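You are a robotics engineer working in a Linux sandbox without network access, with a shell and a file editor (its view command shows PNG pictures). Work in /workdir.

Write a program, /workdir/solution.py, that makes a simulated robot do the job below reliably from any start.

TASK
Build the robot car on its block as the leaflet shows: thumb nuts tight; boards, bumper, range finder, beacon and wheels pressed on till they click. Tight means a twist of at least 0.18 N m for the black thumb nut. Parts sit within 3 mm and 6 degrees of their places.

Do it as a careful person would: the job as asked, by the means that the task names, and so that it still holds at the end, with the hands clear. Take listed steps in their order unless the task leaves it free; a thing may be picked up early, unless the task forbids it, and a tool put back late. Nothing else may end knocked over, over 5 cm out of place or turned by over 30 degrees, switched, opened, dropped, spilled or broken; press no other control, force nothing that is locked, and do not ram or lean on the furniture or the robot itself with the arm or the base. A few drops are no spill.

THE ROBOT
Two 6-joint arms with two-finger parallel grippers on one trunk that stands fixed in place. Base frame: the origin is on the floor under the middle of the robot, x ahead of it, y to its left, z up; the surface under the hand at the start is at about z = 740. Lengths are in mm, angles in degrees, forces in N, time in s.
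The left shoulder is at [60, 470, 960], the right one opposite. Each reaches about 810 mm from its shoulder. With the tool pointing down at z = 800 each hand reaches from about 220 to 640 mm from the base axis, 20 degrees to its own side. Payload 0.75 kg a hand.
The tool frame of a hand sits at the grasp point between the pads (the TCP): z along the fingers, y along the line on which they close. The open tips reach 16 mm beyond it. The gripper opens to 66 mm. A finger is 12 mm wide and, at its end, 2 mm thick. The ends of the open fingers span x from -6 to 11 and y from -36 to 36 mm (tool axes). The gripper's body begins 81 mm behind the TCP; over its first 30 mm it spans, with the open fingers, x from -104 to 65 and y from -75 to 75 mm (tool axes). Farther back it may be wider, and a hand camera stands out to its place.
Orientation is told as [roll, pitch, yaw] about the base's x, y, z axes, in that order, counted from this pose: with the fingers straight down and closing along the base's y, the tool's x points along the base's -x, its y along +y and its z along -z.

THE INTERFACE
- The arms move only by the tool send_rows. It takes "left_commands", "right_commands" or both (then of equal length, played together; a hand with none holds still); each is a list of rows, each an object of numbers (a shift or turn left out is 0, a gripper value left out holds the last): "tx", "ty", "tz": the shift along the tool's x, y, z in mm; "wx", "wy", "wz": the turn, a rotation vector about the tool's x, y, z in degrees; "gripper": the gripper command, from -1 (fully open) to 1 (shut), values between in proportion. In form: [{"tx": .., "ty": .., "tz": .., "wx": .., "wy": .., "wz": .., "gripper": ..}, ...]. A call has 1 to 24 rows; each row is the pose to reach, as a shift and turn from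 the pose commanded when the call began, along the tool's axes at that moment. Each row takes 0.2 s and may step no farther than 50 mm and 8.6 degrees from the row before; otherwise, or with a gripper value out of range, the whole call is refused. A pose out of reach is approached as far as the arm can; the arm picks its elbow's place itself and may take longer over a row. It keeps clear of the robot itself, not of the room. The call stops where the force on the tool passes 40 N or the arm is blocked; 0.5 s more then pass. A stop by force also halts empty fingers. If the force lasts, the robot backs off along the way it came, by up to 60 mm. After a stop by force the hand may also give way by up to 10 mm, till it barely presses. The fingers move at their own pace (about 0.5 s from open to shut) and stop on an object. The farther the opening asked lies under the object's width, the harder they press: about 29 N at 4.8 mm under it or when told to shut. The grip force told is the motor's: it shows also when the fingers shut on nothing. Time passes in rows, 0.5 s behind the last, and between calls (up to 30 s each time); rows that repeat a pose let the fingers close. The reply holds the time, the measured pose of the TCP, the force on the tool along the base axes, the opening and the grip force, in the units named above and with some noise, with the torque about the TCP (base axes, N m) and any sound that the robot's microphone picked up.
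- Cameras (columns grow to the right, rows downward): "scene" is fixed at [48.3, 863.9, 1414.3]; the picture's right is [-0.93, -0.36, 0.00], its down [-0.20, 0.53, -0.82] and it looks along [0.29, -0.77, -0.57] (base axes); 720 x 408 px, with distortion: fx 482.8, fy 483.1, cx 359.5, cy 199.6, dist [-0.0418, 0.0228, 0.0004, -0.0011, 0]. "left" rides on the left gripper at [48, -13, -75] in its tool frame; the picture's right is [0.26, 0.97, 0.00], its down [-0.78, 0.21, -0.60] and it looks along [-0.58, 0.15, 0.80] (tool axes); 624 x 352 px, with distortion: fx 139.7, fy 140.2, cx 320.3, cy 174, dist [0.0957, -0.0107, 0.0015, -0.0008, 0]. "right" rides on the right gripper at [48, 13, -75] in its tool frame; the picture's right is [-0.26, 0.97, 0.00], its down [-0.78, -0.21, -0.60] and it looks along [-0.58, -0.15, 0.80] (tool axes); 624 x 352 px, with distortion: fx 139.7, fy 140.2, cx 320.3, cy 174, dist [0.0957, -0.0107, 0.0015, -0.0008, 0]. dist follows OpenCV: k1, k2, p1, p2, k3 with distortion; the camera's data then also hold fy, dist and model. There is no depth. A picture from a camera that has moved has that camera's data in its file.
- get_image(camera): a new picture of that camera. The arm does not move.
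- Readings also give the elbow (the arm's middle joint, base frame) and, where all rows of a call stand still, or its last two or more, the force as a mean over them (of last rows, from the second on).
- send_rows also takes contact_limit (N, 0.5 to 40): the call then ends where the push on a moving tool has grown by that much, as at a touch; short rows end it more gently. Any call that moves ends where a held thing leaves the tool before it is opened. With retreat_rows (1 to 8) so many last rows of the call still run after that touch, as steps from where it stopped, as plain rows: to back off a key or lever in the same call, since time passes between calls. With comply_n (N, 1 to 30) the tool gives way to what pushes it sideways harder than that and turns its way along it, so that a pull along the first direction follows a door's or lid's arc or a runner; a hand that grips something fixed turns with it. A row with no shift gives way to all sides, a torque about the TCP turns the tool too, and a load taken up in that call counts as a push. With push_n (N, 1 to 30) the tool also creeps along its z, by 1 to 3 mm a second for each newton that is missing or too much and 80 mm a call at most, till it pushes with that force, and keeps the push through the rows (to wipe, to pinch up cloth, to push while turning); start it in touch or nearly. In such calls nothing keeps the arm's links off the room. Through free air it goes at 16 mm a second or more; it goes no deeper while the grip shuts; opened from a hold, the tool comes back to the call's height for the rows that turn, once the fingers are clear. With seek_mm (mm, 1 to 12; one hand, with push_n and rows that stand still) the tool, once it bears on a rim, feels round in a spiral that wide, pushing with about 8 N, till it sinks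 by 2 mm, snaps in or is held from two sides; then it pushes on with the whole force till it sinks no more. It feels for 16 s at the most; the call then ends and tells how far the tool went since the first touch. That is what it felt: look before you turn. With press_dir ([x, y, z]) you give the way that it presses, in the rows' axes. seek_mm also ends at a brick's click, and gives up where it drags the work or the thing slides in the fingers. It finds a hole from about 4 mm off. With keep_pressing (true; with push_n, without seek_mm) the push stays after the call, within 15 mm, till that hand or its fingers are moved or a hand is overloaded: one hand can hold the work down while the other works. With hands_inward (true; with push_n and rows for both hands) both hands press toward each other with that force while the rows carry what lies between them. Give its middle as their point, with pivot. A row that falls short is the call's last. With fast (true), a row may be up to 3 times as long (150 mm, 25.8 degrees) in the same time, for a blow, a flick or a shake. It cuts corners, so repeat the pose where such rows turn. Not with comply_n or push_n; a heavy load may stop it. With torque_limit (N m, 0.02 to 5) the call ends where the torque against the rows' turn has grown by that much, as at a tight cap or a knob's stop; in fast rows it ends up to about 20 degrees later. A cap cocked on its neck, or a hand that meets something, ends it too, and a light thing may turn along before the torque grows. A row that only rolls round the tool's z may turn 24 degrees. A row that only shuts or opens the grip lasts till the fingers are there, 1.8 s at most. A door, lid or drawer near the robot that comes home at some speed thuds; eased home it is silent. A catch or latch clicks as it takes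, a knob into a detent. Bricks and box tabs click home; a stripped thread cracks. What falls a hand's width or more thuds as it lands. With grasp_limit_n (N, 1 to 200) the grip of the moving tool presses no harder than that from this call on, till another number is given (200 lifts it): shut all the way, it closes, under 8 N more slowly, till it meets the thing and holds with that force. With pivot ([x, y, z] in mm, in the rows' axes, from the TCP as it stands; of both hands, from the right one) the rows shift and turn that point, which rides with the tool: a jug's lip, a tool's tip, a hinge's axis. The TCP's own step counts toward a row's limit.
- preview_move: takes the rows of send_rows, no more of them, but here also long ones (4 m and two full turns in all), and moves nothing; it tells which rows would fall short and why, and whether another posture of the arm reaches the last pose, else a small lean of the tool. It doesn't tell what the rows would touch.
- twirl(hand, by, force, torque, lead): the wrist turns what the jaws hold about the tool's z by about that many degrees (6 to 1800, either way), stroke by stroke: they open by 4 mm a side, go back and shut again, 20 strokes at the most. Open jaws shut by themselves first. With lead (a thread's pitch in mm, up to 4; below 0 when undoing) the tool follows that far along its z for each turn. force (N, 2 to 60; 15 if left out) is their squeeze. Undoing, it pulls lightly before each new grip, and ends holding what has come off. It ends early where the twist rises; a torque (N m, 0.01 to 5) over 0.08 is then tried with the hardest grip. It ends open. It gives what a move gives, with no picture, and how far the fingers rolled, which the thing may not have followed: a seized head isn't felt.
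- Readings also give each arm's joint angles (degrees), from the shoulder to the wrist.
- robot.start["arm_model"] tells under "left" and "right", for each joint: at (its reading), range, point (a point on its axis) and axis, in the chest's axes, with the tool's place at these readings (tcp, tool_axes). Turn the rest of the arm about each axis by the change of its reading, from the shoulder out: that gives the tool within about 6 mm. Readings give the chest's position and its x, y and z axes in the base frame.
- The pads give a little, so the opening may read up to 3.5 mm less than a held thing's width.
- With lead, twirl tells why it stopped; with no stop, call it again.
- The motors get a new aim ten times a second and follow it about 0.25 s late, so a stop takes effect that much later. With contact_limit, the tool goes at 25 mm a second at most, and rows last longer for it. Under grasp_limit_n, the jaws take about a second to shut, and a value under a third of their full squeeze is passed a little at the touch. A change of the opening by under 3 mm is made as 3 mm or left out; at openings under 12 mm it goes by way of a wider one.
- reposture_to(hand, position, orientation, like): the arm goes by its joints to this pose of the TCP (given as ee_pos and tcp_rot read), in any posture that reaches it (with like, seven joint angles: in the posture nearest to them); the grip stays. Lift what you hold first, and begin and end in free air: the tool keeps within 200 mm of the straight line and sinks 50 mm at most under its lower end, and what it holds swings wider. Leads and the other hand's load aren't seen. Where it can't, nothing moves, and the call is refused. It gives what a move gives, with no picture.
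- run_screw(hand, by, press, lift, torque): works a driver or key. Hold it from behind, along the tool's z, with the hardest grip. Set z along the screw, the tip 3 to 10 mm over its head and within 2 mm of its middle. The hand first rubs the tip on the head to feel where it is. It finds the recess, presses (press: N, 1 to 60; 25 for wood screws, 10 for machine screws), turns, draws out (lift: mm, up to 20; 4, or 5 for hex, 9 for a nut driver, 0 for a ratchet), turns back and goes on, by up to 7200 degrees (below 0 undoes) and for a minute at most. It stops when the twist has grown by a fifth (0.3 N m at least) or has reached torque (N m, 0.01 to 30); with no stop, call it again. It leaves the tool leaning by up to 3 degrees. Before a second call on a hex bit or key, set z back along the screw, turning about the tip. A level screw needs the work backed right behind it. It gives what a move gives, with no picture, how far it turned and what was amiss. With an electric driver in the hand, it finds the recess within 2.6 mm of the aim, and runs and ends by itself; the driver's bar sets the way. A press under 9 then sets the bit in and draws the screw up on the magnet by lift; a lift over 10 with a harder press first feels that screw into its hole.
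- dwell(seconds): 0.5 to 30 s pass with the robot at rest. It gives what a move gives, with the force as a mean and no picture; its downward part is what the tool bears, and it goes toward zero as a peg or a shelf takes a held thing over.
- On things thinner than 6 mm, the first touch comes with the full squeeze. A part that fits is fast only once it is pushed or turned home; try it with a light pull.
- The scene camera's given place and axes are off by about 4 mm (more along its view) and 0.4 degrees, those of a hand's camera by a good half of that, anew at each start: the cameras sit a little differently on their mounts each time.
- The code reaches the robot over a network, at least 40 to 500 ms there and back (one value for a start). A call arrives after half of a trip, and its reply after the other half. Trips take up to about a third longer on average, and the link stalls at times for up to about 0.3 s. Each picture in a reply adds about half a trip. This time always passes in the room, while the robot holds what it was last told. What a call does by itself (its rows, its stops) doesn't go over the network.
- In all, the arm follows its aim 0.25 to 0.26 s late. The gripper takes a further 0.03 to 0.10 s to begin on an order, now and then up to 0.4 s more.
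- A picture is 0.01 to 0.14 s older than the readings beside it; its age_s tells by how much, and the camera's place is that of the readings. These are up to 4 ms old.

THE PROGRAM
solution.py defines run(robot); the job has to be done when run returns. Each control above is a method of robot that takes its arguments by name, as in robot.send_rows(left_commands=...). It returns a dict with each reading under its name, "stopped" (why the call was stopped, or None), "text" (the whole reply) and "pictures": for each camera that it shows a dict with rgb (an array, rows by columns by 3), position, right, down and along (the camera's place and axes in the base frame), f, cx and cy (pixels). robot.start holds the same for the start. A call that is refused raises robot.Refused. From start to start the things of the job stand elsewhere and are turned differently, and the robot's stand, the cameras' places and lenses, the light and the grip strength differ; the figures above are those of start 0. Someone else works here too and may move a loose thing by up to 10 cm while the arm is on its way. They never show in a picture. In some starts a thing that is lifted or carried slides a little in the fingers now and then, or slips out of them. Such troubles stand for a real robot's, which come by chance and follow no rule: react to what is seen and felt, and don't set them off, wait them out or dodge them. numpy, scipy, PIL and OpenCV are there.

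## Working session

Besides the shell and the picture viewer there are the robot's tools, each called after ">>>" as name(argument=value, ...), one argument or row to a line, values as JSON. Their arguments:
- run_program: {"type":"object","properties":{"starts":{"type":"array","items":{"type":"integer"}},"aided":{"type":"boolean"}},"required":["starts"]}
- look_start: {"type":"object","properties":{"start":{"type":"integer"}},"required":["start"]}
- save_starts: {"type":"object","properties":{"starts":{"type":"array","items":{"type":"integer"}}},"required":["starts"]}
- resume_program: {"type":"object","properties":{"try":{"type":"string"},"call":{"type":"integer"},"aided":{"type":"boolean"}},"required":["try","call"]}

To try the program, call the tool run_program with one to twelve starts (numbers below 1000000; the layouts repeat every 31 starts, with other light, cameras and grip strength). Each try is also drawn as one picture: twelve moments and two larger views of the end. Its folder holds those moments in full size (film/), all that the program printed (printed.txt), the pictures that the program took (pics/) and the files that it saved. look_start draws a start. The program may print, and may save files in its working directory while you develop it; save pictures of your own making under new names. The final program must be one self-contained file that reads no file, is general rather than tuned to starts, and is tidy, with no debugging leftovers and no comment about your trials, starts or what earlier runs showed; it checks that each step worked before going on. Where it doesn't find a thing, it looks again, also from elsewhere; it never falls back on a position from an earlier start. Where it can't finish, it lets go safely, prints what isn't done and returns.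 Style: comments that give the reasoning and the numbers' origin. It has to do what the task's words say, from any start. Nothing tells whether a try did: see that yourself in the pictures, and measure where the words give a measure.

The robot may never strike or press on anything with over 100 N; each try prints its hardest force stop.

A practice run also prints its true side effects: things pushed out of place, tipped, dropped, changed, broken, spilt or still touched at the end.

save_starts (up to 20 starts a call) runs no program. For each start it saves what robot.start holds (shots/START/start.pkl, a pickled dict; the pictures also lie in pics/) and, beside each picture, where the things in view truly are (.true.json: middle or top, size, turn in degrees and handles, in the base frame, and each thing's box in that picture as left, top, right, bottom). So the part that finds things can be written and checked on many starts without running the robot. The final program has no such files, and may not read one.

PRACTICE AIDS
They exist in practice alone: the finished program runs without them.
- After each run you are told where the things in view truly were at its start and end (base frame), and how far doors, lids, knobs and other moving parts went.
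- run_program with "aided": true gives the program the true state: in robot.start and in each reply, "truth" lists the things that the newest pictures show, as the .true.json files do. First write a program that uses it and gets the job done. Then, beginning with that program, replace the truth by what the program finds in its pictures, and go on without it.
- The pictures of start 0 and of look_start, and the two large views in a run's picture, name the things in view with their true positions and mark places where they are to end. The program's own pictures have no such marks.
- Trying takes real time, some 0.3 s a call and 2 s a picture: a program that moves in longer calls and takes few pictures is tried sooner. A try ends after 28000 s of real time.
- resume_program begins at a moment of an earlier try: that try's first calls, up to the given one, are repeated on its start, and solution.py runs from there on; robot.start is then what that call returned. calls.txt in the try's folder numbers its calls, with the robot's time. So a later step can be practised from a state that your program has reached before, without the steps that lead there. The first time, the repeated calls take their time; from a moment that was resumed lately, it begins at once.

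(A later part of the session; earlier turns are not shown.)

```bash
cd /workdir && cat src/i_move.py
```

```text
# ----------------------------------------------------------------------------------------------
# Handling: taking a part up, carrying it and letting it go.
# ----------------------------------------------------------------------------------------------

ROOM = 20.0             # mm kept from everything on a long move; the joints trail by up to half of it
ARC_STEPS = 25          # poses at which that is checked
# So much elbow with the shoulder takes a low hand straight up; the other takes it up and away from the robot.
RAISES = np.array([[0, -1, 0.5, 0, 0, 0], [0, -0.6, -0.7, 0, 0, 0]])
MOVED = 125.0           # mm round its place in which a part is looked for first: it may be moved by 100
# Six-steps in the tool's axes: how a part sits off in the jaws as a rule (it can pivot about y), and how
# it may have slid along the pads or been wrenched round.
IN_GRIP = np.array([0.7, 0.4, 0.5, 0.5, 2, 0.7])
SLIDES = grid(evenly(9, 1.5), [0], evenly(9, 1.5) + 3, [0], evenly(15, 3), [0])
WRENCHES = grid([0], [0], evenly(1.5, 1.5), evenly(9, 1.5), evenly(3, 3), evenly(9, 1.5))
# Six-steps in the room's axes: the play that guides and studs leave a part, and how it may have come to
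# lie on a rim.
IN_SEAT, ON_LIP = (0.7, 0.7, 0.3, 0.2, 0.2, 2), (6, 6, 3, 3, 3, 5)
SHIFTS = grid(evenly(6, 1.5), evenly(6, 1.5), evenly(7.5, 1.5) + 1.5, [0], [0], [0])
TILTS = grid([0], [0], evenly(3, 1.5), evenly(12, 4), evenly(12, 4), evenly(15, 3))
SHOWS, SURE = 0.55, 0.85      # worth and agreement together: 0.6 to 1.5 for the part itself, up to 0.7 for another


def spokes(wheel, e):
    """Above 0 if a picture speaks for spokes on a wheel's +y side. On their side a ring round the hub is light
    and dark five times: that makes up over half of its changes, and under a fifth on the other side."""
    side = np.sign(apply(inverse(wheel.T), e.view.camera.T[:3, 3])[1])
    ring = apply(wheel.T, np.insert(circle((0, 0), 15, 40), 1, 11 * side, axis=1))
    index, shows = e.pixels(apply(inverse(e.view.camera.T), ring))
    power = np.abs(np.fft.rfft(e.view.image.sum(2).take(index))) ** 2
    return side * shows.all() * (power[5] / (power[2:12].sum() + 1) - 0.35)


def attitudes(part, sieve, lead):
    """How a part may lie that has about this outline: poses to fit from, their spreads, and a little
    extra for the likelier ones, which are on a face."""
    alike = sorted((sieve.near(apply(lead @ G, part.middle), [(lead @ G)[:3, :3]]) for G in part.overturns()),
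                   key=lambda variant: -variant[0])
    lying = [sieve.near(apply(lead, part.middle), [turn(Z * yaw) @ R for yaw in range(0, 360, 15)]) for R in part.rests]
    found = [(T, (4, 4, 4, 8, 8, 8), 0.0) for _, T in alike[:4] + lying[:2]]
    for _, part.T in alike[:8] + lying:
        (R, tilt), centre = part.nearest_rest(), part.centre()
        T, on_table = shifted(part.resting(R), centre * (1, 1, 0)), part.raised() < 8
        if tilt < 35:
            found.append((T, ON_TABLE, 0.05) if on_table else
                         (shifted(T, centre - apply(T, part.middle)), (4, 4, 4, 3, 3, 8), 0.02))
    return found


def arcs(arm, goal, up):
    """Paths on which the joints turn evenly, raised at one end or both, with their heights; the lowest first."""
    t, paths = np.linspace(0, 1, ARC_STEPS), []
    start = arm.joints(arm.true_pose(arm.q))       # the same place, if need be with the elbow less straight
    direct = np.linspace(start, arm.joints(goal), ARC_STEPS)
    heights, raised = (np.array([forward(arm.side, q)[2, 3] for q in direct + up * by]) for by in (0, 10))
    for first, last in itertools.product((0, 3, 6, 9, 12, 16, 21, 27, 35), repeat=2):
        waits = np.minimum((first / 25, last / 25), 0.25)
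        share = np.interp(t, (waits[0], 1 - waits[1]), (0, 1))
        lift = np.interp(t, (0, 0.3, 0.7, 1), (0, first, last, 0))
        rise = np.interp(share, t, heights) + lift / 10 * np.interp(share, t, raised - heights)
        path = start + np.outer(share, direct[-1] - start) + np.outer(lift, up)
        paths.append((0.8 * rise.max() + 0.2 * rise.mean(), np.clip(path, *LIMITS)))
    return sorted(paths, key=lambda p: p[0])


def clearly_better(agreement, than):
    return agreement > 1.3 * than + 0.05


class Handler(Bench):
    """Moves the hands and the parts among what is known, and finds again what is lost."""

    def obstacles(self, but=None):
        return [node for node in self.known() + self.unseen if node is not but]

    def use(self, arm):
        """Make room for this arm."""
        for other in self.arms:
            if other is not arm and norm(other.tool.T[:3, 3] - station(other.side, *PARKED)[:3, 3]) > 60:
                self.travel(other, station(other.side, *PARKED))

    def travel(self, arm, goal, width=None):
        """Go to a pose by a low arc that keeps clear."""
        points, obstacles = hand_points(max(arm.width, width or 0))[0][::2], self.obstacles(arm.held)
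        if arm.held:
            points = np.vstack([points, apply(arm.held.T, np.vstack([arm.held.corners, arm.held.skin[0]]))])

        def room(q):
            among_things = clearance(obstacles, apply(arm.true_pose(q), points), 0.0, ROOM)
            return min(among_things, arm.over_platform(q, points) + 8)

        def lack(q):
            """The share of the room that is missing; near the ends little more is wanted than they have."""
            wanted = min([ROOM] + [has - 2 + 0.15 * norm(arm.true_pose(q)[:3, 3] - place) for place, has in ends])
            return (wanted - room(q)) / (max(wanted, 0) + 4)

        ends = [(T[:3, 3], room(arm.joints(T))) for T in (arm.tool.T, goal)]
        best, order = (np.inf, None), list(range(ARC_STEPS))
        for up in RAISES:
            for height, path in arcs(arm, goal, up):
                cost = height / 1200            # a tenth of the room is worth 120 mm of height
                for k in order:
                    if (cost := max(cost, height / 1200 + lack(path[k]))) >= best[0]:
                        order.sort(key=lambda other: abs(other - k))      # the next arc may well fail there too
                        break
                best = min(best, (cost, path), key=lambda b: b[0])
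            if (missing := max(map(lack, best[1]))) < 0.15:
                break
        note("travel", arm.side, missing, room(max(best[1], key=lack)), up[2], arm.tool.T[:3, 3].round(), goal[:3, 3].round()) if missing > 0.15 or up[2] < 0 else None
        if missing > 0.85:                      # that is all of ROOM
            raise Failed(f"the {arm.side} arm has no clear way")
        self.check(arm, arm.follow(best[1], width=width))

    def check(self, arm, stopped):
        if arm.held and arm.width < 5:
            raise Failed(f"the {arm.held.name} fell out of the jaws")
        if stopped:
            raise Failed(f"the {arm.side} arm was stopped ({stopped})")

    def go(self, arm, goal, pace=0.4, free=True):
        self.check(arm, arm.follow(arm.line(goal), pace, free=free))

    # Looking.

    def scene(self, arm, part):
        return self.with_last(part) + arm.fingers

    def inspect(self, arm, part, reaches=(6, 3), view=None):
        """Fit the tool and this part to a picture. Returns how well the part agrees."""
        view = view or arm.view()
        wanted = [node for node in self.car() + [self.studs] if node is not part] + [part]
        before, was = arm.tool.T, part.T  # dev
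        agreement = arm.sight(view, self.scene(arm, part), [part], wanted, reaches)
        debug(self, arm, view, self.scene(arm, part), part, agreement, before, was)
        return agreement[part][0]

    def jostle(self, part, views, nodes):
        """Fit a part that may lie askew on something, near where it is taken to be."""
        for view, steps in itertools.product(views[:1], (SHIFTS, TILTS)):
            snap(view, nodes, [part], part, steps @ adjoint(inverse(part.world()) @ pose(part.centre())).T, 20)
        part.expect((2, 2, 2, 4, 4, 4), pose(part.centre()))
        return fit(views, nodes, [part], [part], (6, 4, 3))[part][0]

    def around(self, place, radius, pitch=4):
        cells = lattice((-radius, radius), (-radius, radius), pitch)
        return cells[np.linalg.norm(cells, axis=1) <= radius] + (*place[:2], 0)

    def still_there(self, arm, part, view):
        """Whether no other place near by suits the part clearly better than the one remembered."""
        evidence = [Evidence(view, self.with_last(part)[:-1], arm.fingers)]
        remembered, places = part.T, self.around(part.centre(), MOVED) + Z * part.raised()
        stayed = self.fit_on_table(part, remembered, evidence, (12, 6, 3))
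        there = part.T
        _, T = self.guess(part, evidence, places, remembered[:3, :3])
        moved, part.T = (0, there) if T is None else self.judge(part, T, evidence)
        shift, angle = part.off(there)
        note("there?", part.name, stayed, "else", moved, shift, angle)
        part.T = there
        return stayed > AGREES / 2 and (moved < max(AGREES, 1.25 * stayed) or (shift < 4 and angle < 10))

    def glances(self, stops):
        """Where a hand is stopped on its way, its picture is still worth having."""
        evidence = []
        for arm, T in stops:
            with contextlib.suppress(Failed):
                self.use(arm)
                self.travel(arm, T, FULLY_OPEN)
            evidence.append(self.glance(arm))
        return evidence

    def round_about(self, place, away, spins):
        """Views of a place from several sides, by the nearer arm as far as it can."""
        return [(arm, T) for arm in sorted(self.arms, key=lambda a: norm(SHOULDERS[a.side] - place))
                for T in self.viewpoints(arm, place, away, spins, beside=60)][:len(spins)]

    def close_looks(self, part, place):
        return self.glances(self.round_about(place, 20 + part.radius, (-135, -45, 45, 135)))

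    def leads(self, part, evidence, spots):
        """Poses over these spots of the table, on it or on something, where something unknown shows."""
        spots = spots[(spots[:, 0] > TABLE_AREA[0][0])]
        cells = np.vstack([spots + Z * (TABLE_TOP + z) for z in range(6, 140, 6)])
        cells = cells[oddness(evidence, cells) > 0.6]
        room = np.min([distance(node.solids, apply(inverse(node.world()), cells))
                       for node in self.known() if node is not self.leaflet], 0)
        cells = cells[(room > 2) & (room < part.radius)]
        return Sieve(evidence, part).leads(cells) if len(cells) else []

    def follow_chassis(self, evidence):
        """The chassis lies loose between lips of its block that are 3 mm high. A part that jams, or jaws
        that slip round a tight nut, may draw it out."""
        was, fits = self.chassis.T, []
        views = sorted((e.view for e in evidence), key=lambda view: norm(view.camera.T[:3, 3] - was[:3, 3]))[:3]
        for self.chassis.T, spread, reaches in ((self.block.T, IN_SEAT, (5, 3)), (self.block.T, ON_LIP, (12, 8, 5, 3)),
                                                (was, ON_LIP, (20, 14, 10, 6, 3))):
            self.chassis.expect(spread)
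            fits.append((self.pooled(fit(views, self.known(), [self.chassis], self.car(), reaches)), self.chassis.T))
        agreement, T = max(fits, key=lambda f: f[0])
        self.chassis.T = was if agreement < AGREES else T if clearly_better(agreement, fits[0][0]) else self.block.T
        note("chassis?", np.array([f[0] for f in fits]), step_of(inverse(self.block.T) @ T), "OUT" * (self.chassis.T is not self.block.T))

    def audit(self, evidence):
        """Count as lost the loose parts that don't show where they were: what falls may knock another
        part away, and come to lie in its place."""
        for part in [part for part in self.parts if part.found and not part.fitted]:
            remembered, points = part.T, apply(part.T, part.skin[0])
            views = [e.view for e in evidence if e.pixels(apply(inverse(e.view.camera.T), points))[1].mean() > 0.15]
            views.sort(key=lambda view: norm(view.camera.T[:3, 3] - part.centre()))
            odd = oddness(evidence, points)
            if odd.sum() > 0.3 * np.count_nonzero(odd):
                part.expect(ON_TABLE, pose(part.centre()))
                agreement, count = fit(views[:3], self.with_last(part), [part], [part], (5, 3))[part]
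                part.T, part.found = remembered, agreement > AGREES or count < 30
                note("STRAYED", part.name, agreement, count) if not part.found else None
        for e in evidence:
            e.explain(self.known())

    def look_for(self, part):
        """Look round the place where a part was last, then over the whole table, and closely at
        what may be the part."""
        part.attach(None)
        part.found, part.votes, tried = False, 0.0, []
        place = part.centre() * (1, 1, 0) + Z * (TABLE_TOP + 20)
        for stops, spots in ((self.round_about(place, 170, (-120, 0, 120)), self.around(place, 1.5 * MOVED, 6)),
                             ([(arm, station(arm.side, *s)) for arm in self.arms for s in SURVEY],
                              lattice(*TABLE_AREA, 6) + Y * self.chassis.T[1, 3])):
            evidence = self.glances(stops)
            self.follow_chassis(evidence)
            self.audit(evidence)
            most, best = len(tried) + 3, (0, None, None)
            for T in self.leads(part, evidence, spots):
                lead = apply(T, part.middle)
                if best[0] < SURE and len(tried) < most and all(norm(lead - other) > 30 for other in tried):
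                    tried.append(lead)
                    best = max(best, self.examine(part, lead), key=lambda b: b[0])
            if best[0] > 0:
                part.T, part.found = part.levelled(best[1]), True
                self.tell_ends(part, best[2], self.with_last(part))
                note("lies", part.name, part.found, best[0], part.centre().round(), part.T[2, :3].round(2), part.raised())
                return
        raise Failed(f"the {part.name} can't be found")

    def round_up(self, parts):
        """Look for those of these parts that are missing: they would be obstacles that aren't known."""
        for part in parts:
            if not part.found:
                with contextlib.suppress(Failed):
                    self.look_for(part)

    def examine(self, part, place):
        """Look at a place from four sides. Returns how well the part suits what is there (0 if it doesn't,
        or another lost part does clearly better), its pose and the views."""
        close = self.close_looks(part, place)
        score, T = self.suits(part, close, place)
        rivals = (self.suits(other, close, place)[0] for other in self.parts if not other.found and other is not part)
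        if score and any(rival > score + 0.15 for rival in rivals):
            note("RIVAL", part.name, score)
            score = 0
        return score, T, [e.view for e in close]

    def suits(self, part, close, place):
        """The best score and pose of a part at a place. Turned over, it may look much the same; then
        it is rather taken to have its old side up."""
        views, sieve, last, best = [e.view for e in close], Sieve(close, part), part.T, (0, None)
        for lead in self.leads(part, close, self.around(place, 25))[:1]:
            for part.T, spread, likely in attitudes(part, sieve, lead):
                part.expect(spread, pose(part.centre()))
                agreement = fit(views, self.with_last(part), [part], [part], (8, 5, 3))[part][0]
                worth = sieve.worth(part.T[None, :3, :3], part.centre()[None])[0]
                gap = clearance(self.known(), apply(part.T, np.vstack([part.corners, part.skin[0]])))
                likely += part.T[2, :3] @ (0.04 * last[2, :3] + 0.01 * Z) - 0.04 * np.clip(abs(gap) - 1.5, 0, 6)
                note("examine", part.name, worth, agreement, likely, part.centre().round(), part.T[2, :3].round(1)) if worth + agreement + likely > best[0] - 0.1 else None
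                if agreement > AGREES / 2 and worth + agreement > SHOWS and abs(gap) < 8:
                    best = max(best, (worth + agreement + likely, part.T), key=lambda b: b[0])
        part.T = last
        return best

    def tell_ends(self, part, views, nodes):
        """Weigh the details that tell a part from itself half turned. Returns whether it was taken rightly."""
        if part.alike is not None and part.votes < np.inf:
            part.votes += sum(rather(view, nodes, part, part.T @ part.alike) for view in views)
            note("FLIP" if part.votes < 0 else "votes", part.votes / 1e4)
        if part.votes < 0:
            part.T, part.votes = part.T @ part.alike, -part.votes
            return False
        return True

    def face_out(self, wheel):
        """Look squarely at the sides of a wheel, and tell its pose so that its spokes will face outward."""
        def size(stop):
            """How large its +y side shows: 1 if squarely from 100 mm."""
            eye = apply(inverse(wheel.T) @ stop[1], stop[0].camera.T[:3, 3])
            return 100 * eye[1] / (eye @ eye)

        stops = sorted(((arm, T) for arm in self.arms for beside in (0, 100) for T in
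                        self.viewpoints(arm, wheel.centre(), 25, range(0, 360, 30), beside=beside)), key=size)
        evidence = self.glances([stop for stop in stops[:1] + stops[-1:] if abs(size(stop)) > 0.2])
        wheel.expect(ON_TABLE, pose(wheel.centre()))
        fit([e.view for e in evidence], self.with_last(wheel), [wheel], [wheel], (5, 3))
        note("spokes", np.array([spokes(wheel, e) * wheel.out[1] for e in evidence]))
        if sum(spokes(wheel, e) for e in evidence) * wheel.out[1] < -0.1:      # as a rule it stands the right way round
            wheel.T = wheel.T @ overturn(0)
        wheel.votes = np.inf

    def watch(self, arm, share=1.0):
        """See how the held part sits in the jaws. One picture hardly tells how far it has gone along the
        camera's view, so a slide is rather taken to go the way of its weight."""
        part, pinch = arm.held, arm.tool.T @ pose(PINCH)
        if part.grip.rough:
            return
        view, nodes, was = arm.view(), self.scene(arm, part), part.T
        play = IN_GRIP + (0, 0, 0, part.grip.slant / 3, 0, 0)
        part.expect(play, pinch)
        (still, points), moved = fit([view], nodes, [part], [part], (5, 3))[part], []
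        for steps, looser in ((SLIDES, (1.5, 1, 2, 1, 3, 1)), (WRENCHES, (1, 1, 1, 4, 1, 3))):
            part.T, shifts = was, steps[:, :3] @ pinch[:3, :3].T
            odds = 1 - 0.025 * np.linalg.norm(shifts[:, :2], axis=1) - 0.005 * np.abs(shifts[:, 2])
            snap(view, nodes, [part], part, steps @ adjoint(inverse(part.world()) @ pinch).T, 28, odds)
            part.expect(play * looser, pinch)
            moved.append((fit([view], nodes, [part], [part], (8, 5, 3))[part][0], part.T))
        agreement, part.T = max(moved, key=lambda m: m[0])
        if (agreement - still) * np.sqrt(points) <= 1.8:       # the looser fit gains up to 1.3 by chance
            part.T = was
        note("SLID", part.name, still, np.array([m[0] for m in moved]), step_of(inverse(pose(PINCH)) @ part.T @ inverse(was) @ pose(PINCH)), arm.width) if part.T is not was else None
        part.expect(play * share, pinch)
        if self.inspect(arm, part, (5, 3), view) < AGREES / 2:
            raise Failed(f"the {part.name} doesn't show where it should be in the jaws")

    # Gripping and letting go.

    def approach(self, leg):
        """Bring the hand over the part and look. Returns whether it lies the way round that was planned for."""
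        arm, part = leg.arm, leg.part
        part.T = leg.start
        self.use(arm)
        self.travel(arm, backed(part.T @ leg.grip.T, STANDOFF), leg.grip.opening)
        view = arm.view()
        if not self.still_there(arm, part, view):
            raise Failed(f"the {part.name} isn't where it was")
        part.expect(ON_TABLE, pose(part.centre()))
        self.inspect(arm, part, view=view)
        return self.tell_ends(part, [view], self.scene(arm, part))

    def pick(self, arm, part, grip):
        self.go(arm, backed(part.T @ grip.T, 16))
        part.expect((1.5, 1.5, 0.3, 0.2, 0.2, 2), pose(part.centre()))
        if self.inspect(arm, part) < AGREES / 2:
            raise Failed(f"the {part.name} isn't where it was")
        arm.settle(backed(part.T @ grip.T, 16), (1, 1, 3), PINCH, 3)
        arm.settle(part.T @ grip.T, (1.2, 1.2, 1.0), PINCH, 4)
        note("gripping", part.name, arm.miss(part.T @ grip.T, PINCH))
        if part is self.deck:                 # the tips go down on it, to get all the height of the guides
            self.go(arm, shifted(part.T @ grip.T, -Z * 3), 0.2, free=False)
        arm.grip(0)
        note("width", arm.width, grip.width)
        if not (7 if grip.rough else grip.width - 5.7) < arm.width < grip.width + 2.3:      # the pads give by 1.7
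            raise Failed(f"the jaws didn't get the {part.name}")
        lift = LIFT if part.raised() < 30 else max(LIFT, part.entry + HOVER)      # off the car, clear of its stud
        # The jaws have centred it and turned it square to themselves.
        six = step_of(inverse(arm.tool.T) @ part.T @ grip.T) * (1, 0, 1, 0, 1, 0)
        part.T, part.parent, part.grip, arm.held = step(six) @ inverse(grip.shut), arm.tool, grip, part
        self.draw_out(arm, Z * lift)
        self.watch(arm)

    def draw_out(self, arm, by, pace=0.4):
        """A hand that stays a centimetre short has the part caught on something, and mustn't carry it off."""
        goal = arm.true_pose(np.clip(arm.joints(shifted(arm.tool.T, by)), *LIMITS))
        self.go(arm, goal, pace)
        note("short by", arm.miss(goal)) if norm(arm.miss(goal)) > 3 else None
        if norm(arm.miss(goal)) > 10:
            raise Failed(f"the {arm.held.name} is caught")

    def holding(self, arm, T):
        """The tool's pose at which the held part has the pose T."""
        return T @ inverse(arm.held.T)

    def has_room(self, arm, T):
        """Whether the hand can put the part there as it really holds it."""
        tool = self.holding(arm, T)
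        room = clearance(self.obstacles(arm.held), apply(tool, hand_points(arm.width)[0]))
        note("room", room, arm.joints(tool)) if room < 0.5 or arm.slack(tool) < 0.7 else None
        return arm.slack(tool) > 0.1 and room > -1.5

    def let_go(self, arm, opening, parent=None):
        """The arm eases off first, or it would spring away and take the part along."""
        arm.relax()
        if arm.held:
            arm.held.attach(parent)
        arm.held = None
        arm.grip(opening)
        arm.follow(arm.line(backed(arm.tool.T, STANDOFF)), 0.4)

    def set_down(self, arm, T):
        part = arm.held
        self.travel(arm, self.holding(arm, shifted(T, Z * LIFT)))
        self.watch(arm)
        self.go(arm, self.holding(arm, shifted(T, -Z * 1.5)), 0.25, free=False)
        self.let_go(arm, max(arm.width + 14, part.grip.opening))
        part.T, part.found = T, not part.grip.rough
        if part.found:
            part.expect(ON_TABLE, pose(part.centre()))
            self.inspect(arm, part, (8, 5, 3))
```

```bash
cd /workdir && cat src/h_plan.py
```

```text
# ----------------------------------------------------------------------------------------------
# Planning: which hand takes a part how, and where it is set down if one grip can't do it all.
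# ----------------------------------------------------------------------------------------------

def finger_points(s):
    """Points on a finger: rings round the wedge, close together at its tip, and some on the rest."""
    wedge, *rest = finger_model(s)
    tip, waist = wedge.corners[[0, 1, 3, 2]], wedge.corners[[4, 5, 7, 6]]
    rings = [tip + (waist - tip) * share for share in (0, 0.05, 0.1, 0.17, 0.25, 0.35, 0.47, 0.6, 0.8, 1)]
    return np.vstack([ring + (np.roll(ring, 1, 0) - ring) * share for ring in rings for share in (0, 1 / 3, 2 / 3)]
                     + [surface(rest, 60)[0]] + [solid.corners for solid in rest])


# The rail, the hand camera, the housing opposite it and the wrist, within the span that the task tells.
BODY = [box((-25, 25), (-75, 75), (-111, -81), DARK), box((25, 66), (-30, 30), (-111, -70), DARK),
        box((-104, -25), (-35, 35), (-135, -90), DARK), box((-35, 35), (-35, 35), (-240, -111), DARK)]
FINGER_POINTS = [finger_points(s) for s in SIDES]
BODY_POINTS = np.vstack([surface(BODY, 200)[0]] + [solid.corners for solid in BODY])
STEEPEST = 62.0         # degrees from upright; beyond it the rail meets the table
RELEASE = 5.0           # mm that the jaws open to let go
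LIFT, HOVER = 22.0, 14.0    # mm that a part is lifted off the table, and held over its entry
NUT_PLAY = 6.0          # mm that the jaws open to go back round a nut
LEG_RISK = 3.0          # each grip and set-down is a risk of its own, as much as a very awkward posture
STANDOFF = 45.0         # mm from which the hand looks at a thing and comes in


def hand_points(opening):
    """The hand's outside, and the room each point needs: more, the farther it is from the tips."""
    points = np.vstack([p + Y * s * opening / 2 for s, p in zip(SIDES, FINGER_POINTS)] + [BODY_POINTS])
    return points, np.minimum(0.06 * (16 - points[:, 2]), 7)


OUTLINE, OUTLINE_MARGINS = (points[ConvexHull(hand_points(30)[0]).vertices] for points in hand_points(30))


def clearance(obstacles, points, margins=0.0, enough=15.0):
    """The least room between these points and the obstacles, beyond the margins."""
    margins, least = np.broadcast_to(margins, len(points)), enough
    for node in obstacles:
        p = apply(inverse(node.world()), points)
        near = np.maximum(node.low - p, p - node.high).max(1) - margins < least
        if near.any():
            least = min(least, (distance(node.solids, p[near]) - margins[near]).min())
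    return least


def backed(T, by):
    return T @ flat(0, 0, -by)


def strain(arm, tools, rise):
    """How awkward it is for an arm to take these poses and to rise from them; inf if it can't.
    Near the stretched arm a millimetre takes degrees of the shoulder, which has the most friction."""
    raised = tools.copy()
    raised[..., 2, 3] += rise
    q = arm.joints(np.array([tools, raised]))
    lean = np.degrees(np.arccos(np.clip(-tools[..., 2, 2], -1, 1)))
    room = np.minimum(q - LOWEST, HIGHEST - q).min((0, -1))
    cost = ((lean / 45) ** 2 + (q[0, ..., 5] / 250) ** 2 + 5 / (np.abs(room) + 1)
            + 4 * np.exp((LOWEST[2] - q[..., 2].min(0)) / 12))
    return np.where((lean < STEEPEST) & (room > 1.2), cost, np.inf)


class Leg:
    """One hand carries a part, held by a grip, from one pose to another; the last leg ends in its seat."""

    def __init__(self, part, arm, grip, start, end, last, cost):
        self.part, self.arm, self.grip = part, arm, grip
        self.start, self.end, self.last, self.cost = start, end, last, cost


def efforts(arms, tools, rise):
    """The strain of these poses for one arm, then for the other; inf where the hand meets the table."""
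    cost = np.full((len(arms), len(tools)), np.inf)
    possible = np.nonzero(tools[:, 2, 2] < 0)[0]
    lowest = (tools[possible, 2, :3] @ OUTLINE.T - OUTLINE_MARGINS).min(1) + tools[possible, 2, 3]
    possible = possible[lowest > TABLE_TOP]
    cost[:, possible] = [strain(arm, tools[possible], rise) for arm in arms]
    return cost.ravel()


def sweep(grip, seated):
    """The points that the hand passes on its way in or out, in the part's frame, and the room they need."""
    points, margins = hand_points(min(grip.opening, grip.width + RELEASE) if seated else grip.opening)
    tools = [backed(grip.shut if seated else grip.T, by) for by in (0, 20, STANDOFF)]
    return np.vstack([apply(tool, points) for tool in tools]), np.tile(margins, len(tools))


def grazing(part, grip, seated):
    """The cost of the hand's lack of room at the part itself."""
    room = clearance([part], apply(part.world(), sweep(grip, seated)[0]), 0.0, 4.0)
    return max(1.5 - room, 0) if room > 0.3 else np.inf


def crowding(part, T, grip, seated, obstacles):
    """The cost of the hand's lack of room among other things, at a pose of the part."""
    swept, margins = sweep(grip, seated)
    aside = part.out * (1, 1, 0) * RELEASE * seated              # a wheel clicks before it is quite home
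    room = clearance(obstacles, apply(T, swept) + aside, margins, 4.0)
    return 0.25 * (4 - room) if room > 0.3 else np.inf


def cheapest(arms, part, grips, stops, goals, obstacles):
    """The first leg of the cheapest chain of up to four from where the part is, by way of stops, to
    one of the goals; with no goals, to any stop.

    cost holds a row for each pose of the part and a column for each hand and grip. Room for the
    hand is dear to work out, so it is only added where the cheapest chain passes.
    """
    starts = part.twins(part.world())
    poses = np.array(starts + stops + goals)
    kind = np.repeat([0, 1, 2], [len(starts), len(stops), len(goals)])
    meets, holds = np.array([grip.T for grip in grips]), np.array([grip.shut for grip in grips])
    cost = np.array([efforts(arms, T @ holds, part.entry + HOVER) if k == 2 else efforts(arms, T @ meets, LIFT)
                     for T, k in zip(poses, kind)])
    cost += np.tile([grip.cost for grip in grips], len(arms))
    turned_over = poses[:, 2, :3] @ poses[0, 2, :3] < 0.99
    cost[np.ix_(turned_over, np.tile([grip.rough for grip in grips], len(arms)))] = np.inf
    cost[np.ix_(kind == 2, np.tile([grip.fetch for grip in grips], len(arms)))] = np.inf
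    columns = np.nonzero(np.isfinite(cost).sum(0) > 1)[0]
    cost, checked = cost[:, columns], set()
    while len(columns):
        total, trail, best = np.where(kind == 0, 0.0, np.inf), [], (np.inf, 0, 0)
        for depth in range(4 if stops and goals else 1):
            rows = np.nonzero(total + LEG_RISK < best[0])[0]
            if not len(rows):
                break
            taken = total[rows, None] + cost[rows]
            left = taken.min(0) + cost + LEG_RISK
            trail.append((rows[taken.argmin(0)], left.argmin(1)))
            total = left.min(1)
            finished = np.where(kind == kind[-1], total, np.inf)
            best = min(best, (finished.min(), depth, finished.argmin()))
            total[kind != 1] = np.inf
        if not np.isfinite(best[0]) or kind[-1] == 0:
            break
        chain, end = [], best[2]
        for came_from, held_by in trail[best[1]::-1]:
            chain.append((came_from[held_by[end]], held_by[end], end))
            end = chain[-1][0]
        fresh = {(row, column) for a, column, b in chain for row in (a, b)} - checked
        for row, column in fresh or [chain[-1][:2]]:
            arm, grip = arms[columns[column] // len(grips)], grips[columns[column] % len(grips)]
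            if not fresh:
                return Leg(part, arm, grip, poses[row], poses[chain[-1][2]], kind[chain[-1][2]] == 2, best[0])
            seated = kind[row] == 2
            if (grip, seated) not in checked:
                cost[np.ix_((kind == 2) == seated, columns % len(grips) == columns[column] % len(grips))] += (
                    grazing(part, grip, seated))
            cost[row, column] += crowding(part, poses[row], grip, seated, obstacles)
            checked.add((grip, seated))
            if arm.over_platform(arm.joints(poses[row] @ grip.T), np.vstack([OUTLINE, OUTLINE - Z * STANDOFF])) < 3:
                cost[row, column] = np.inf
        checked |= fresh
    return None


def askew(part):
    """The level grips, turned about the vertical: with them the tool can lean toward a far part that
    lies across its way."""
    up, grips = part.world()[2, :3], []
    for grip, yaw in itertools.product(part.grips, (15, -15, 30, -30, 45, -45)):
        width = (grip.width + 10 * np.sin(np.radians(abs(yaw)))) / np.cos(np.radians(yaw))      # a tip is 10 wide
        if abs(grip.T[:3, 1] @ up) < 0.05 and grip.T[:3, 2] @ up < -0.4 and width < FULLY_OPEN - 3:
            pinch = pose(apply(grip.T, PINCH))
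            grips.append(Grip(pinch @ pose(R=turn(up * yaw)) @ inverse(pinch) @ grip.T, width, 12,
                              grip.cost + 3 + abs(yaw) / 10, rough=True))
    return grips


def free_poses(part, rests, obstacles):
    """Poses on the table with room round the part and its grip near both arms: for each of these
    rests and each yaw the best three."""
    free = np.uint8(relief(obstacles) == 0)
    free[:TABLE_AREA[0][0] - MAP_CORNER[0]] = 0
    room = cv2.distanceTransform(free, cv2.DIST_L2, 3)
    places, poses = lattice((230, 470), (-210, 210), 10), []
    for R in rests:
        for yaw in range(0, 360, 15):
            T = part.resting(turn(Z * yaw) @ R)
            T = shifted(T, -apply(T @ part.grips[0].T, PINCH) * (1, 1, 0))
            least = room[on_map(places[:, None] + apply(T, np.vstack([part.skin[0], part.corners[::3]])))].min(1)
            far = np.linalg.norm(places - (310, 0, 0), axis=1)      # there both hands can stand upright
            worth = np.where(least > 8, np.minimum(least, 40) - 0.15 * far, -np.inf)
            for _ in range(3):
                if np.isfinite(worth.max()):
                    poses.append(shifted(T, places[worth.argmax()]))
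                    worth[np.linalg.norm(places - places[worth.argmax()], axis=1) < 50] = -np.inf
    return poses


def plan(arms, part, goals, obstacles):
    """The next leg of a part's way to one of the goals, or None."""
    leg = cheapest(arms, part, part.grips, [], goals, obstacles) if goals else None
    if leg is not None and leg.cost < 3 * LEG_RISK + 0.5:        # two legs cost that much at best
        return leg
    # It is set down as it lies now, or upright; only if that doesn't do, on any face.
    now = part.nearest_rest()[0]
    for choice in ([now] + [np.eye(3)] * int(now[2, 2] < 0.7 and part.axis[2]), [now] + part.rests):
        if leg := cheapest(arms, part, part.grips + askew(part), free_poses(part, choice, obstacles), goals, obstacles):
            break
    return leg


def stroke(arms, nut, seat, obstacles):
    """The hand, the grip and the yaws with which a nut on its stud can be turned farthest at a time.

    A hand that has to lean to reach the nut swings round it on a cone.
    """
    yaws, best = np.arange(0, -720, -4), (0, None)
    turns = np.array([seat @ flat(0, 0, 0, yaw) for yaw in yaws])
    points, margins = hand_points(nut.grips[0].width + NUT_PLAY)
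    from_above = [grip for grip in nut.grips if grip.T[2, 2] < -0.5 and grip.T[1, 1] > 0 and not grip.fetch]
    for grip in sorted(from_above, key=lambda g: g.T[2, 2]):
        tools = turns @ grip.T
        for arm in arms:
            good = strain(arm, tools, nut.thread + 6) < 3.2
            if min(good.sum() * 2, 300) <= best[0]:
                continue
            room = [ok and clearance(obstacles, apply(T, points), margins, 1.0) >= 1
                    for ok, T in zip(good[:90], tools)]
            good &= np.tile(room, 2)
            joined = good[1:] & good[:-1] & (np.abs(np.diff(arm.joints(tools), axis=0)).max(1) < 15)
            ends = np.nonzero(np.diff(np.r_[0, joined, 0]))[0].reshape(-1, 2)
            for first, last in ends:
                spare = max(last - first - 75, 0) // 2
                run = yaws[first + spare:last + 1 - spare]
                best = max(best, (min(run[0] - run[-1], 300), (arm, grip, run)), key=lambda b: b[0])
    return best[1]
```

```bash
cd /workdir && cat src/e_arm.py
```

```text
# ----------------------------------------------------------------------------------------------
# An arm. Its joints are: waist, shoulder, elbow, forearm roll, wrist pitch, tool roll.
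# ----------------------------------------------------------------------------------------------

SHOULDERS = {"left": np.array([60.0, 470.0, 960.0]), "right": np.array([60.0, -470.0, 960.0])}
UPPER_ARM, FOREARM, HAND, BEND = 305.85, 300.0, 199.7, 11.23      # from robot.start["arm_model"]
DOWN = np.diag([-1.0, 1.0, -1.0])                                 # the tool at roll, pitch, yaw 0
# Just inside the joints' ranges. The elbow also keeps off the stretched arm and the wrist pitch off
# zero, where the robot would be free to flip the posture.
LOWEST, HIGHEST = np.array([-170, -95, 24, -168, 20, -168]), np.array([170, 69.5, 170, 168, 120, 168])
LIMITS = LOWEST - 4, HIGHEST + (4, 0.7, 4, 4, 4, 4)      # for corrections and retreats, which aren't planned
JOINT_PACE = np.array([7, 4.5, 8, 12, 12, 16])      # degrees a row; faster moves trip the force stop
ROW_SHIFT, ROW_TURN, MOST_ROWS = 45.0, 7.7, 24      # 90 % of what a row may step
# By how many degrees each joint usually trails its aim, measured in free air: by its sag, and by
# its friction against the way it went. At the shoulder both grow with the arm's reach.
LAG = np.array([[0, 0.11], [-1.3, 0.91], [-0.36, 0.36], [0, 0.26], [-0.05, 0.17], [0, 0.2]])
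LAG_SPREAD = np.array([[0.02, 0.02], [0.12, 0.08], [0.08, 0.08], [0.15, 0.07], [0.12, 0.05], [0.08, 0.06]])
SCATTER = np.array([0.45, 0.45, 0.45, 0.12, 0.12, 0.12])      # of where the tool comes to rest
STIFFNESS = np.array([43, 265, 227, 10.4, 37, 10.4])          # N m per radian
FULLY_OPEN = 66.0
PLATFORM = (182, 878)       # x and z of its front edge, with the room that preview_move asks for


def links(side, q):
    """A point on each joint's axis, the axes, and the tool's pose."""
    waist = turn(Z * q[0])
    upper, fore = waist @ turn(Y * (q[1] + BEND)), waist @ turn(Y * (q[1] + q[2]))
    rolled = fore @ turn(Z * q[3])
    R = rolled @ turn(Y * q[4]) @ turn(Z * q[5])
    shoulder = SHOULDERS[side]
    elbow = shoulder + UPPER_ARM * upper[:, 2]
    wrist = elbow + FOREARM * fore[:, 2]
    return (np.array([shoulder, shoulder, elbow, wrist, wrist, wrist]),
            np.array([Z, waist[:, 1], waist[:, 1], fore[:, 2], rolled[:, 1], R[:, 2]]),
            pose(wrist + HAND * R[:, 2], R))


def forward(side, q):
    return links(side, q)[2]


def backward(side, T, straightest=BEND):
    """The joint angles of a tool pose, or of an array of them, with the elbow up. If the elbow would
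    have to be straighter than this, the tool falls short."""
    x, y, z = np.moveaxis(T[..., :3, 3] - HAND * T[..., :3, 2] - SHOULDERS[side], -1, 0)
    cosine = (x * x + y * y + z * z - UPPER_ARM ** 2 - FOREARM ** 2) / (2 * UPPER_ARM * FOREARM)
    elbow = np.arccos(np.clip(cosine, -1, np.cos(np.radians(straightest - BEND))))
    upper = np.arctan2(np.hypot(x, y), z) - np.arctan2(FOREARM * np.sin(elbow), UPPER_ARM + FOREARM * np.cos(elbow))
    waist = np.arctan2(y, x)
    cw, sw, cp, sp = np.cos(waist), np.sin(waist), np.cos(upper + elbow), np.sin(upper + elbow)
    forearm = (cw * cp, sw * cp, -sp), (-sw, cw, 0 * cw), (cw * sp, sw * sp, cp)
    under, beside, along = (np.stack(axis, -1) for axis in forearm)
    tool = np.einsum("...i,...ij->j...", along, T[..., :3, :3])
    roll = np.arctan2((beside * T[..., :3, 2]).sum(-1), (under * T[..., :3, 2]).sum(-1))
    q = np.stack([waist, upper, elbow, roll, np.arccos(np.clip(tool[2], -1, 1)), np.arctan2(tool[1], -tool[0])], -1)
    return np.degrees(q) + (0, -BEND, BEND, 0, 0, 0)


def twists(side, q):
    """The six-step of the tool per degree of each joint, as columns."""
    points, axes, T = links(side, q)
    return np.r_[(np.radians(np.cross(axes, T[:3, 3] - points)) @ T[:3, :3]).T, (axes @ T[:3, :3]).T]


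def leaning(side, position, lean=0.0, spin=0.0):
    """A tool pose whose fingers point down and, by lean, away from the shoulder."""
    away = heading(np.array(position) - SHOULDERS[side])
    return pose(position, turn(Z * away) @ turn(Y * -lean) @ DOWN @ turn(Z * spin))


def camera_pose(picture):
    u, _, v = np.linalg.svd(np.array([picture["right"], picture["down"], picture["along"]], float).T)
    return pose(picture["position"], u @ v)


class Failed(Exception):
    """A step didn't work, for the reason given."""


class Arm:
    """Moves the true tool, not the one that the motors tell of.

    A Kalman filter learns the difference from every picture. Its state is: an offset of each
    joint, a shift of the base, a fixed step at the tool (the camera's mount) and a step that only
    holds near the present posture. A second filter learns each joint's sag and friction, so that
    a move can be aimed beyond its goal by just what the joint will stay behind.
    """

    LOCAL = np.array([0.4, 0.4, 0.4, 0.1, 0.1, 0.1])      # what joint offsets leave unexplained
    UNKNOWN = np.r_[[4, 2, 2, 2, 2, 2], [30, 30, 6], [1, 1, 1, 0.3, 0.3, 0.3], LOCAL]

    def __init__(self, robot, side):
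        self.robot, self.side = robot, side
        self.forget()
        self.lag, self.lag_covariance = LAG.ravel().copy(), np.diag(LAG_SPREAD.ravel() ** 2)
        self.tool = Node("tool", np.eye(4))
        self.fingers = [Node("finger", np.eye(4), finger_model(s), self.tool) for s in SIDES]
        self.q, self.balance, self.blur, self.clicks = None, np.ones(3), 1.1, 0
        self.read(robot.start)
        self.aim, self.held = self.q.copy(), None
        self.told_mount = inverse(forward(side, self.q)) @ camera_pose(robot.start["pictures"][side])
        self.camera = Node("camera", self.told_mount, parent=self.tool)

    # What the readings mean.

    def forget(self):
        self.error, self.covariance = np.zeros(21), np.diag(self.UNKNOWN ** 2)

    def true_pose(self, q):
        e = self.error
        return shifted(forward(self.side, q + e[:6]), e[6:9]) @ step(e[9:15] + e[15:])

    def joints(self, T):
        """The readings at which the true tool has the pose T."""
        e = self.error
        return backward(self.side, pose(-e[6:9]) @ T @ inverse(step(e[9:15] + e[15:])), LIMITS[0][2] + e[2]) - e[:6]

    def slack(self, T):
        """By how many degrees the joints keep off their limits at this pose."""
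        q = self.joints(T)
        return np.minimum(q - LIMITS[0], LIMITS[1] - q).min()

    def over_platform(self, q, points):
        """How far these points of the tool keep from the arms' platform, as the robot reckons it."""
        return (apply(forward(self.side, q), points)[:, ::2] - PLATFORM).max(1).min()

    def call(self, control, **arguments):
        try:
            reply = getattr(self.robot, control)(**arguments)
        except self.robot.Refused as refusal:
            raise Failed(f"{control} was refused ({refusal})") from refusal
        self.clicks += any(line.startswith("heard") and "snap" in line for line in reply["text"].splitlines())
        return reply

    def read(self, reply):
        angles = Rotation.from_euler("xyz", reply[self.side + "_tcp_rot"], degrees=True)
        self.reply, self.width = reply, reply[self.side + "_grip_width"]
        self.stand(backward(self.side, pose(reply[self.side + "_ee_pos"], angles.as_matrix() @ DOWN)), self.width)

    def stand(self, q, width):
        """Put the nodes where they are at these readings. The local error fades over 40 degrees."""
        if self.q is not None:
            kept = np.r_[np.ones(15), np.full(6, np.exp(-norm(q - self.q) / 40))]
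            self.error *= kept
            self.covariance = self.covariance * np.outer(kept, kept) + np.diag((1 - kept ** 2) * self.UNKNOWN ** 2)
        self.q, self.tool.T = q, self.true_pose(q)
        for s, finger in zip(SIDES, self.fingers):
            finger.T = flat(0, s * width / 2, 0)

    def look(self):
        picture = self.call("get_image", camera=self.side)["pictures"][self.side]
        self.stand(backward(self.side, camera_pose(picture) @ inverse(self.told_mount)), self.width)
        return picture

    def view(self, picture=None):
        return View(picture or self.look(), self.camera, self.balance, self.blur)

    def sight(self, view, nodes, free, wanted, reaches=(6, 3), guess=None):
        """Fit a picture with the tool free too, and learn from where the tool turns out to be."""
        before = self.true_pose(self.q)
        J = np.c_[twists(self.side, self.q + self.error[:6]), np.r_[before[:3, :3].T, np.zeros((3, 3))],
                  np.eye(6), np.eye(6)]
        S = J @ self.covariance @ J.T
        self.tool.expected, self.tool.covariance = before, S
        self.tool.T = before if guess is None else guess
        agreement = fit([view], nodes, [self.tool] + free, wanted, reaches)
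        gain = self.covariance @ J.T @ np.linalg.inv(S)
        self.covariance = self.covariance - gain @ (S - self.tool.covariance) @ gain.T
        for _ in range(3):
            self.error = self.error + gain @ step_of(inverse(self.true_pose(self.q)) @ self.tool.T)
        return agreement

    # Moving.

    def balanced(self):
        """The aim at which the arm just carries itself where it is."""
        return self.q + self.trailing(self.q, np.zeros(6)) @ self.lag

    def relax(self):
        """Stop pushing, without moving: the joints' friction holds the arm on either side of this aim."""
        self.send([self.balanced()] * 2)

    def anchor(self, tries=3):
        """Make the commanded pose known again: rows count from it, and no reading tells it.
        Right beside the robot's own body that is refused; then the hand moves off it first."""
        self.aim = self.balanced()
        T = forward(self.side, self.aim)
        angles = Rotation.from_matrix(T[:3, :3] @ DOWN).as_euler("xyz", degrees=True)
        try:
            self.read(self.call("reposture_to", hand=self.side, position=T[:3, 3].tolist(), orientation=angles.tolist(),
                                like=list(map(float, self.reply[self.side + "_joint angles"]))))
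        except Failed:
            if tries == 1:
                raise
            away = dict(zip(("tx", "ty", "tz"), ((8, 0, 12) @ T[:3, :3]).tolist()))
            self.read(self.call("send_rows", **{self.side + "_commands": [away, away]}))
            self.anchor(tries - 1)

    def rows(self, a, b):
        """How many rows the tool needs between two sets of joint angles."""
        six = step_of(inverse(forward(self.side, a)) @ forward(self.side, b))
        return max(norm(six[:3]) / ROW_SHIFT, norm(six[3:]) / ROW_TURN)

    def halves(self, a, b):
        """The aims that lead from a to b, with each step halved till it is 96 % of a row at most."""
        return [b] if self.rows(a, b) < 1.07 else self.halves(a, (a + b) / 2) + self.halves((a + b) / 2, b)

    def send(self, aims, width=None, **options):
        """Send joint aims as rows. Returns why the robot stopped, or None."""
        aims = [q for a, b in zip([self.aim, *aims], aims) for q in self.halves(a, b)]
        for first in range(0, len(aims), MOST_ROWS):
            part, origin = aims[first:first + MOST_ROWS], inverse(forward(self.side, self.aim))
            rows = [dict(zip(("tx", "ty", "tz", "wx", "wy", "wz"), step_of(origin @ forward(self.side, q)).tolist()))
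                    for q in part]
            if width is not None:
                for row in rows:
                    row["gripper"] = float(np.clip(1 - 2 * width / FULLY_OPEN, -1, 1))
            self.read(self.call("send_rows", **{self.side + "_commands": rows}, **options))
            self.aim = np.array(part[-1])
            if stopped := self.reply["stopped"] or ("out of reach" if "out of reach" in self.reply["text"] else None):
                self.anchor()
                return stopped
        return None

    def follow(self, path, pace=1.0, width=None, free=True, **options):
        """Run through a list of joint readings, easing in and out. In free air, learn from the end."""
        path = np.vstack([path[0], np.clip(path[1:], *LIMITS)])
        rows = [max(self.rows(a, b), *np.abs(b - a) / JOINT_PACE, 1e-6) for a, b in zip(path, path[1:])]
        times = np.r_[0, np.cumsum(rows)] / (0.9 * pace)
        count = int(np.ceil(times[-1] + min(2.5, 1.5 * times[-1])))
        speed = np.minimum(3, np.minimum(np.arange(1, count + 1), np.arange(count, 0, -1)))
        at = np.cumsum(speed) / speed.sum() * times[-1]
        aims, last, way = [] if width is None else [self.aim], self.q, np.zeros(6)      # the jaws move first
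        ahead = self.aim - self.q
        for q in np.array([np.interp(at, times, joint) for joint in path.T]).T:
            moves = np.abs(q - last) > 0.04
            way = np.where(moves, np.sign(q - last), way)
            ahead = np.where(moves, self.trailing(q, way) @ self.lag, ahead)
            last = np.where(moves, q, last)
            aims.append(np.minimum(last + ahead, HIGHEST + (6, 0.3, 6, 6, 5, 6)))
        travel = norm((path[-1] - path[0])[:5])
        self.lag_covariance += np.diag((LAG_SPREAD * (1, 0.4)).ravel() ** 2) * (0.01 + travel / 100)
        stopped = self.send(aims + aims[-1:], width, **options)
        if free and not stopped:
            self.learn_lag(way)
        return stopped

    def learn_lag(self, way):
        """Each joint that has moved now trails its aim by its sag and half its dead band."""
        moved = np.nonzero(way)[0]
        H = self.trailing(self.q, way)[moved]
        to_joints = np.linalg.inv(twists(self.side, self.q))[moved] * SCATTER
        S = H @ self.lag_covariance @ H.T + to_joints @ to_joints.T + np.eye(len(moved)) * 0.06 ** 2
        gain = self.lag_covariance @ H.T @ np.linalg.inv(S)
        surprise = (self.aim - self.q)[moved] - H @ self.lag
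        if surprise @ np.linalg.solve(S, surprise) < 25:          # else something was touched
            self.lag += gain @ surprise
            self.lag_covariance -= gain @ H @ self.lag_covariance

    def trailing(self, q, way):
        """The matrix that turns the lag's twelve numbers into degrees at each joint."""
        points, _, T = links(self.side, q)
        masses = np.array([points[2], points[3], T[:3, 3] - 130 * T[:3, 2]]) - points[0]
        lever = (masses @ turn(Z * q[0])[:, 0]) @ (0.6, 0.55, 1.0) / 1000      # 1 near the full reach
        rows = np.c_[np.ones(6), way]
        rows[1] *= lever, 0.17 + 0.83 * lever
        return block_diag(*rows)

    def motions(self, q, point):
        """The shift of a point of the room that rides with the tool, and the turn, per degree of each joint."""
        points, axes, _ = links(self.side, q + self.error[:6])
        return np.r_[np.radians(np.cross(axes, point - self.error[6:9] - points)).T, axes.T]

    def bearing(self, q, point, force):
        """How far beyond q the joints have to aim for the tool to push with a force at a point."""
        return np.degrees(np.degrees(self.motions(q, point)[:3].T @ force / 1000) / STIFFNESS)

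    def arc(self, goal, start=None):
        """The path on which all joints turn evenly."""
        return np.linspace(self.q if start is None else self.joints(start), self.joints(goal), 16)

    def line(self, goal, start=None):
        """The path on which the tool goes straight."""
        start = self.true_pose(self.q) if start is None else start
        six = step_of(inverse(start) @ goal)
        return np.array([self.joints(start @ step(six * share)) for share in np.linspace(0, 1, 12)])

    def miss(self, goal, point=(0, 0, 0)):
        """How far a point of the tool is from where it would be at the goal, in the room's axes."""
        return apply(goal, point) - apply(self.tool.T, point)

    def settle(self, goal, tolerance=(0.3, 0.3, 0.6), point=(0, 0, 0), tries=6, free=True):
        for _ in range(tries):
            if norm(self.miss(goal, point) / tolerance) < 1 and norm(turn_of(inverse(goal) @ self.tool.T)) < 0.7:
                return True
            if self.follow(self.line(goal), 0.4, free=free):
                return False
        return norm(self.miss(goal, point) / tolerance) < 1

    def grip(self, width, **options):
        return self.send([self.aim], width, **options)
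```

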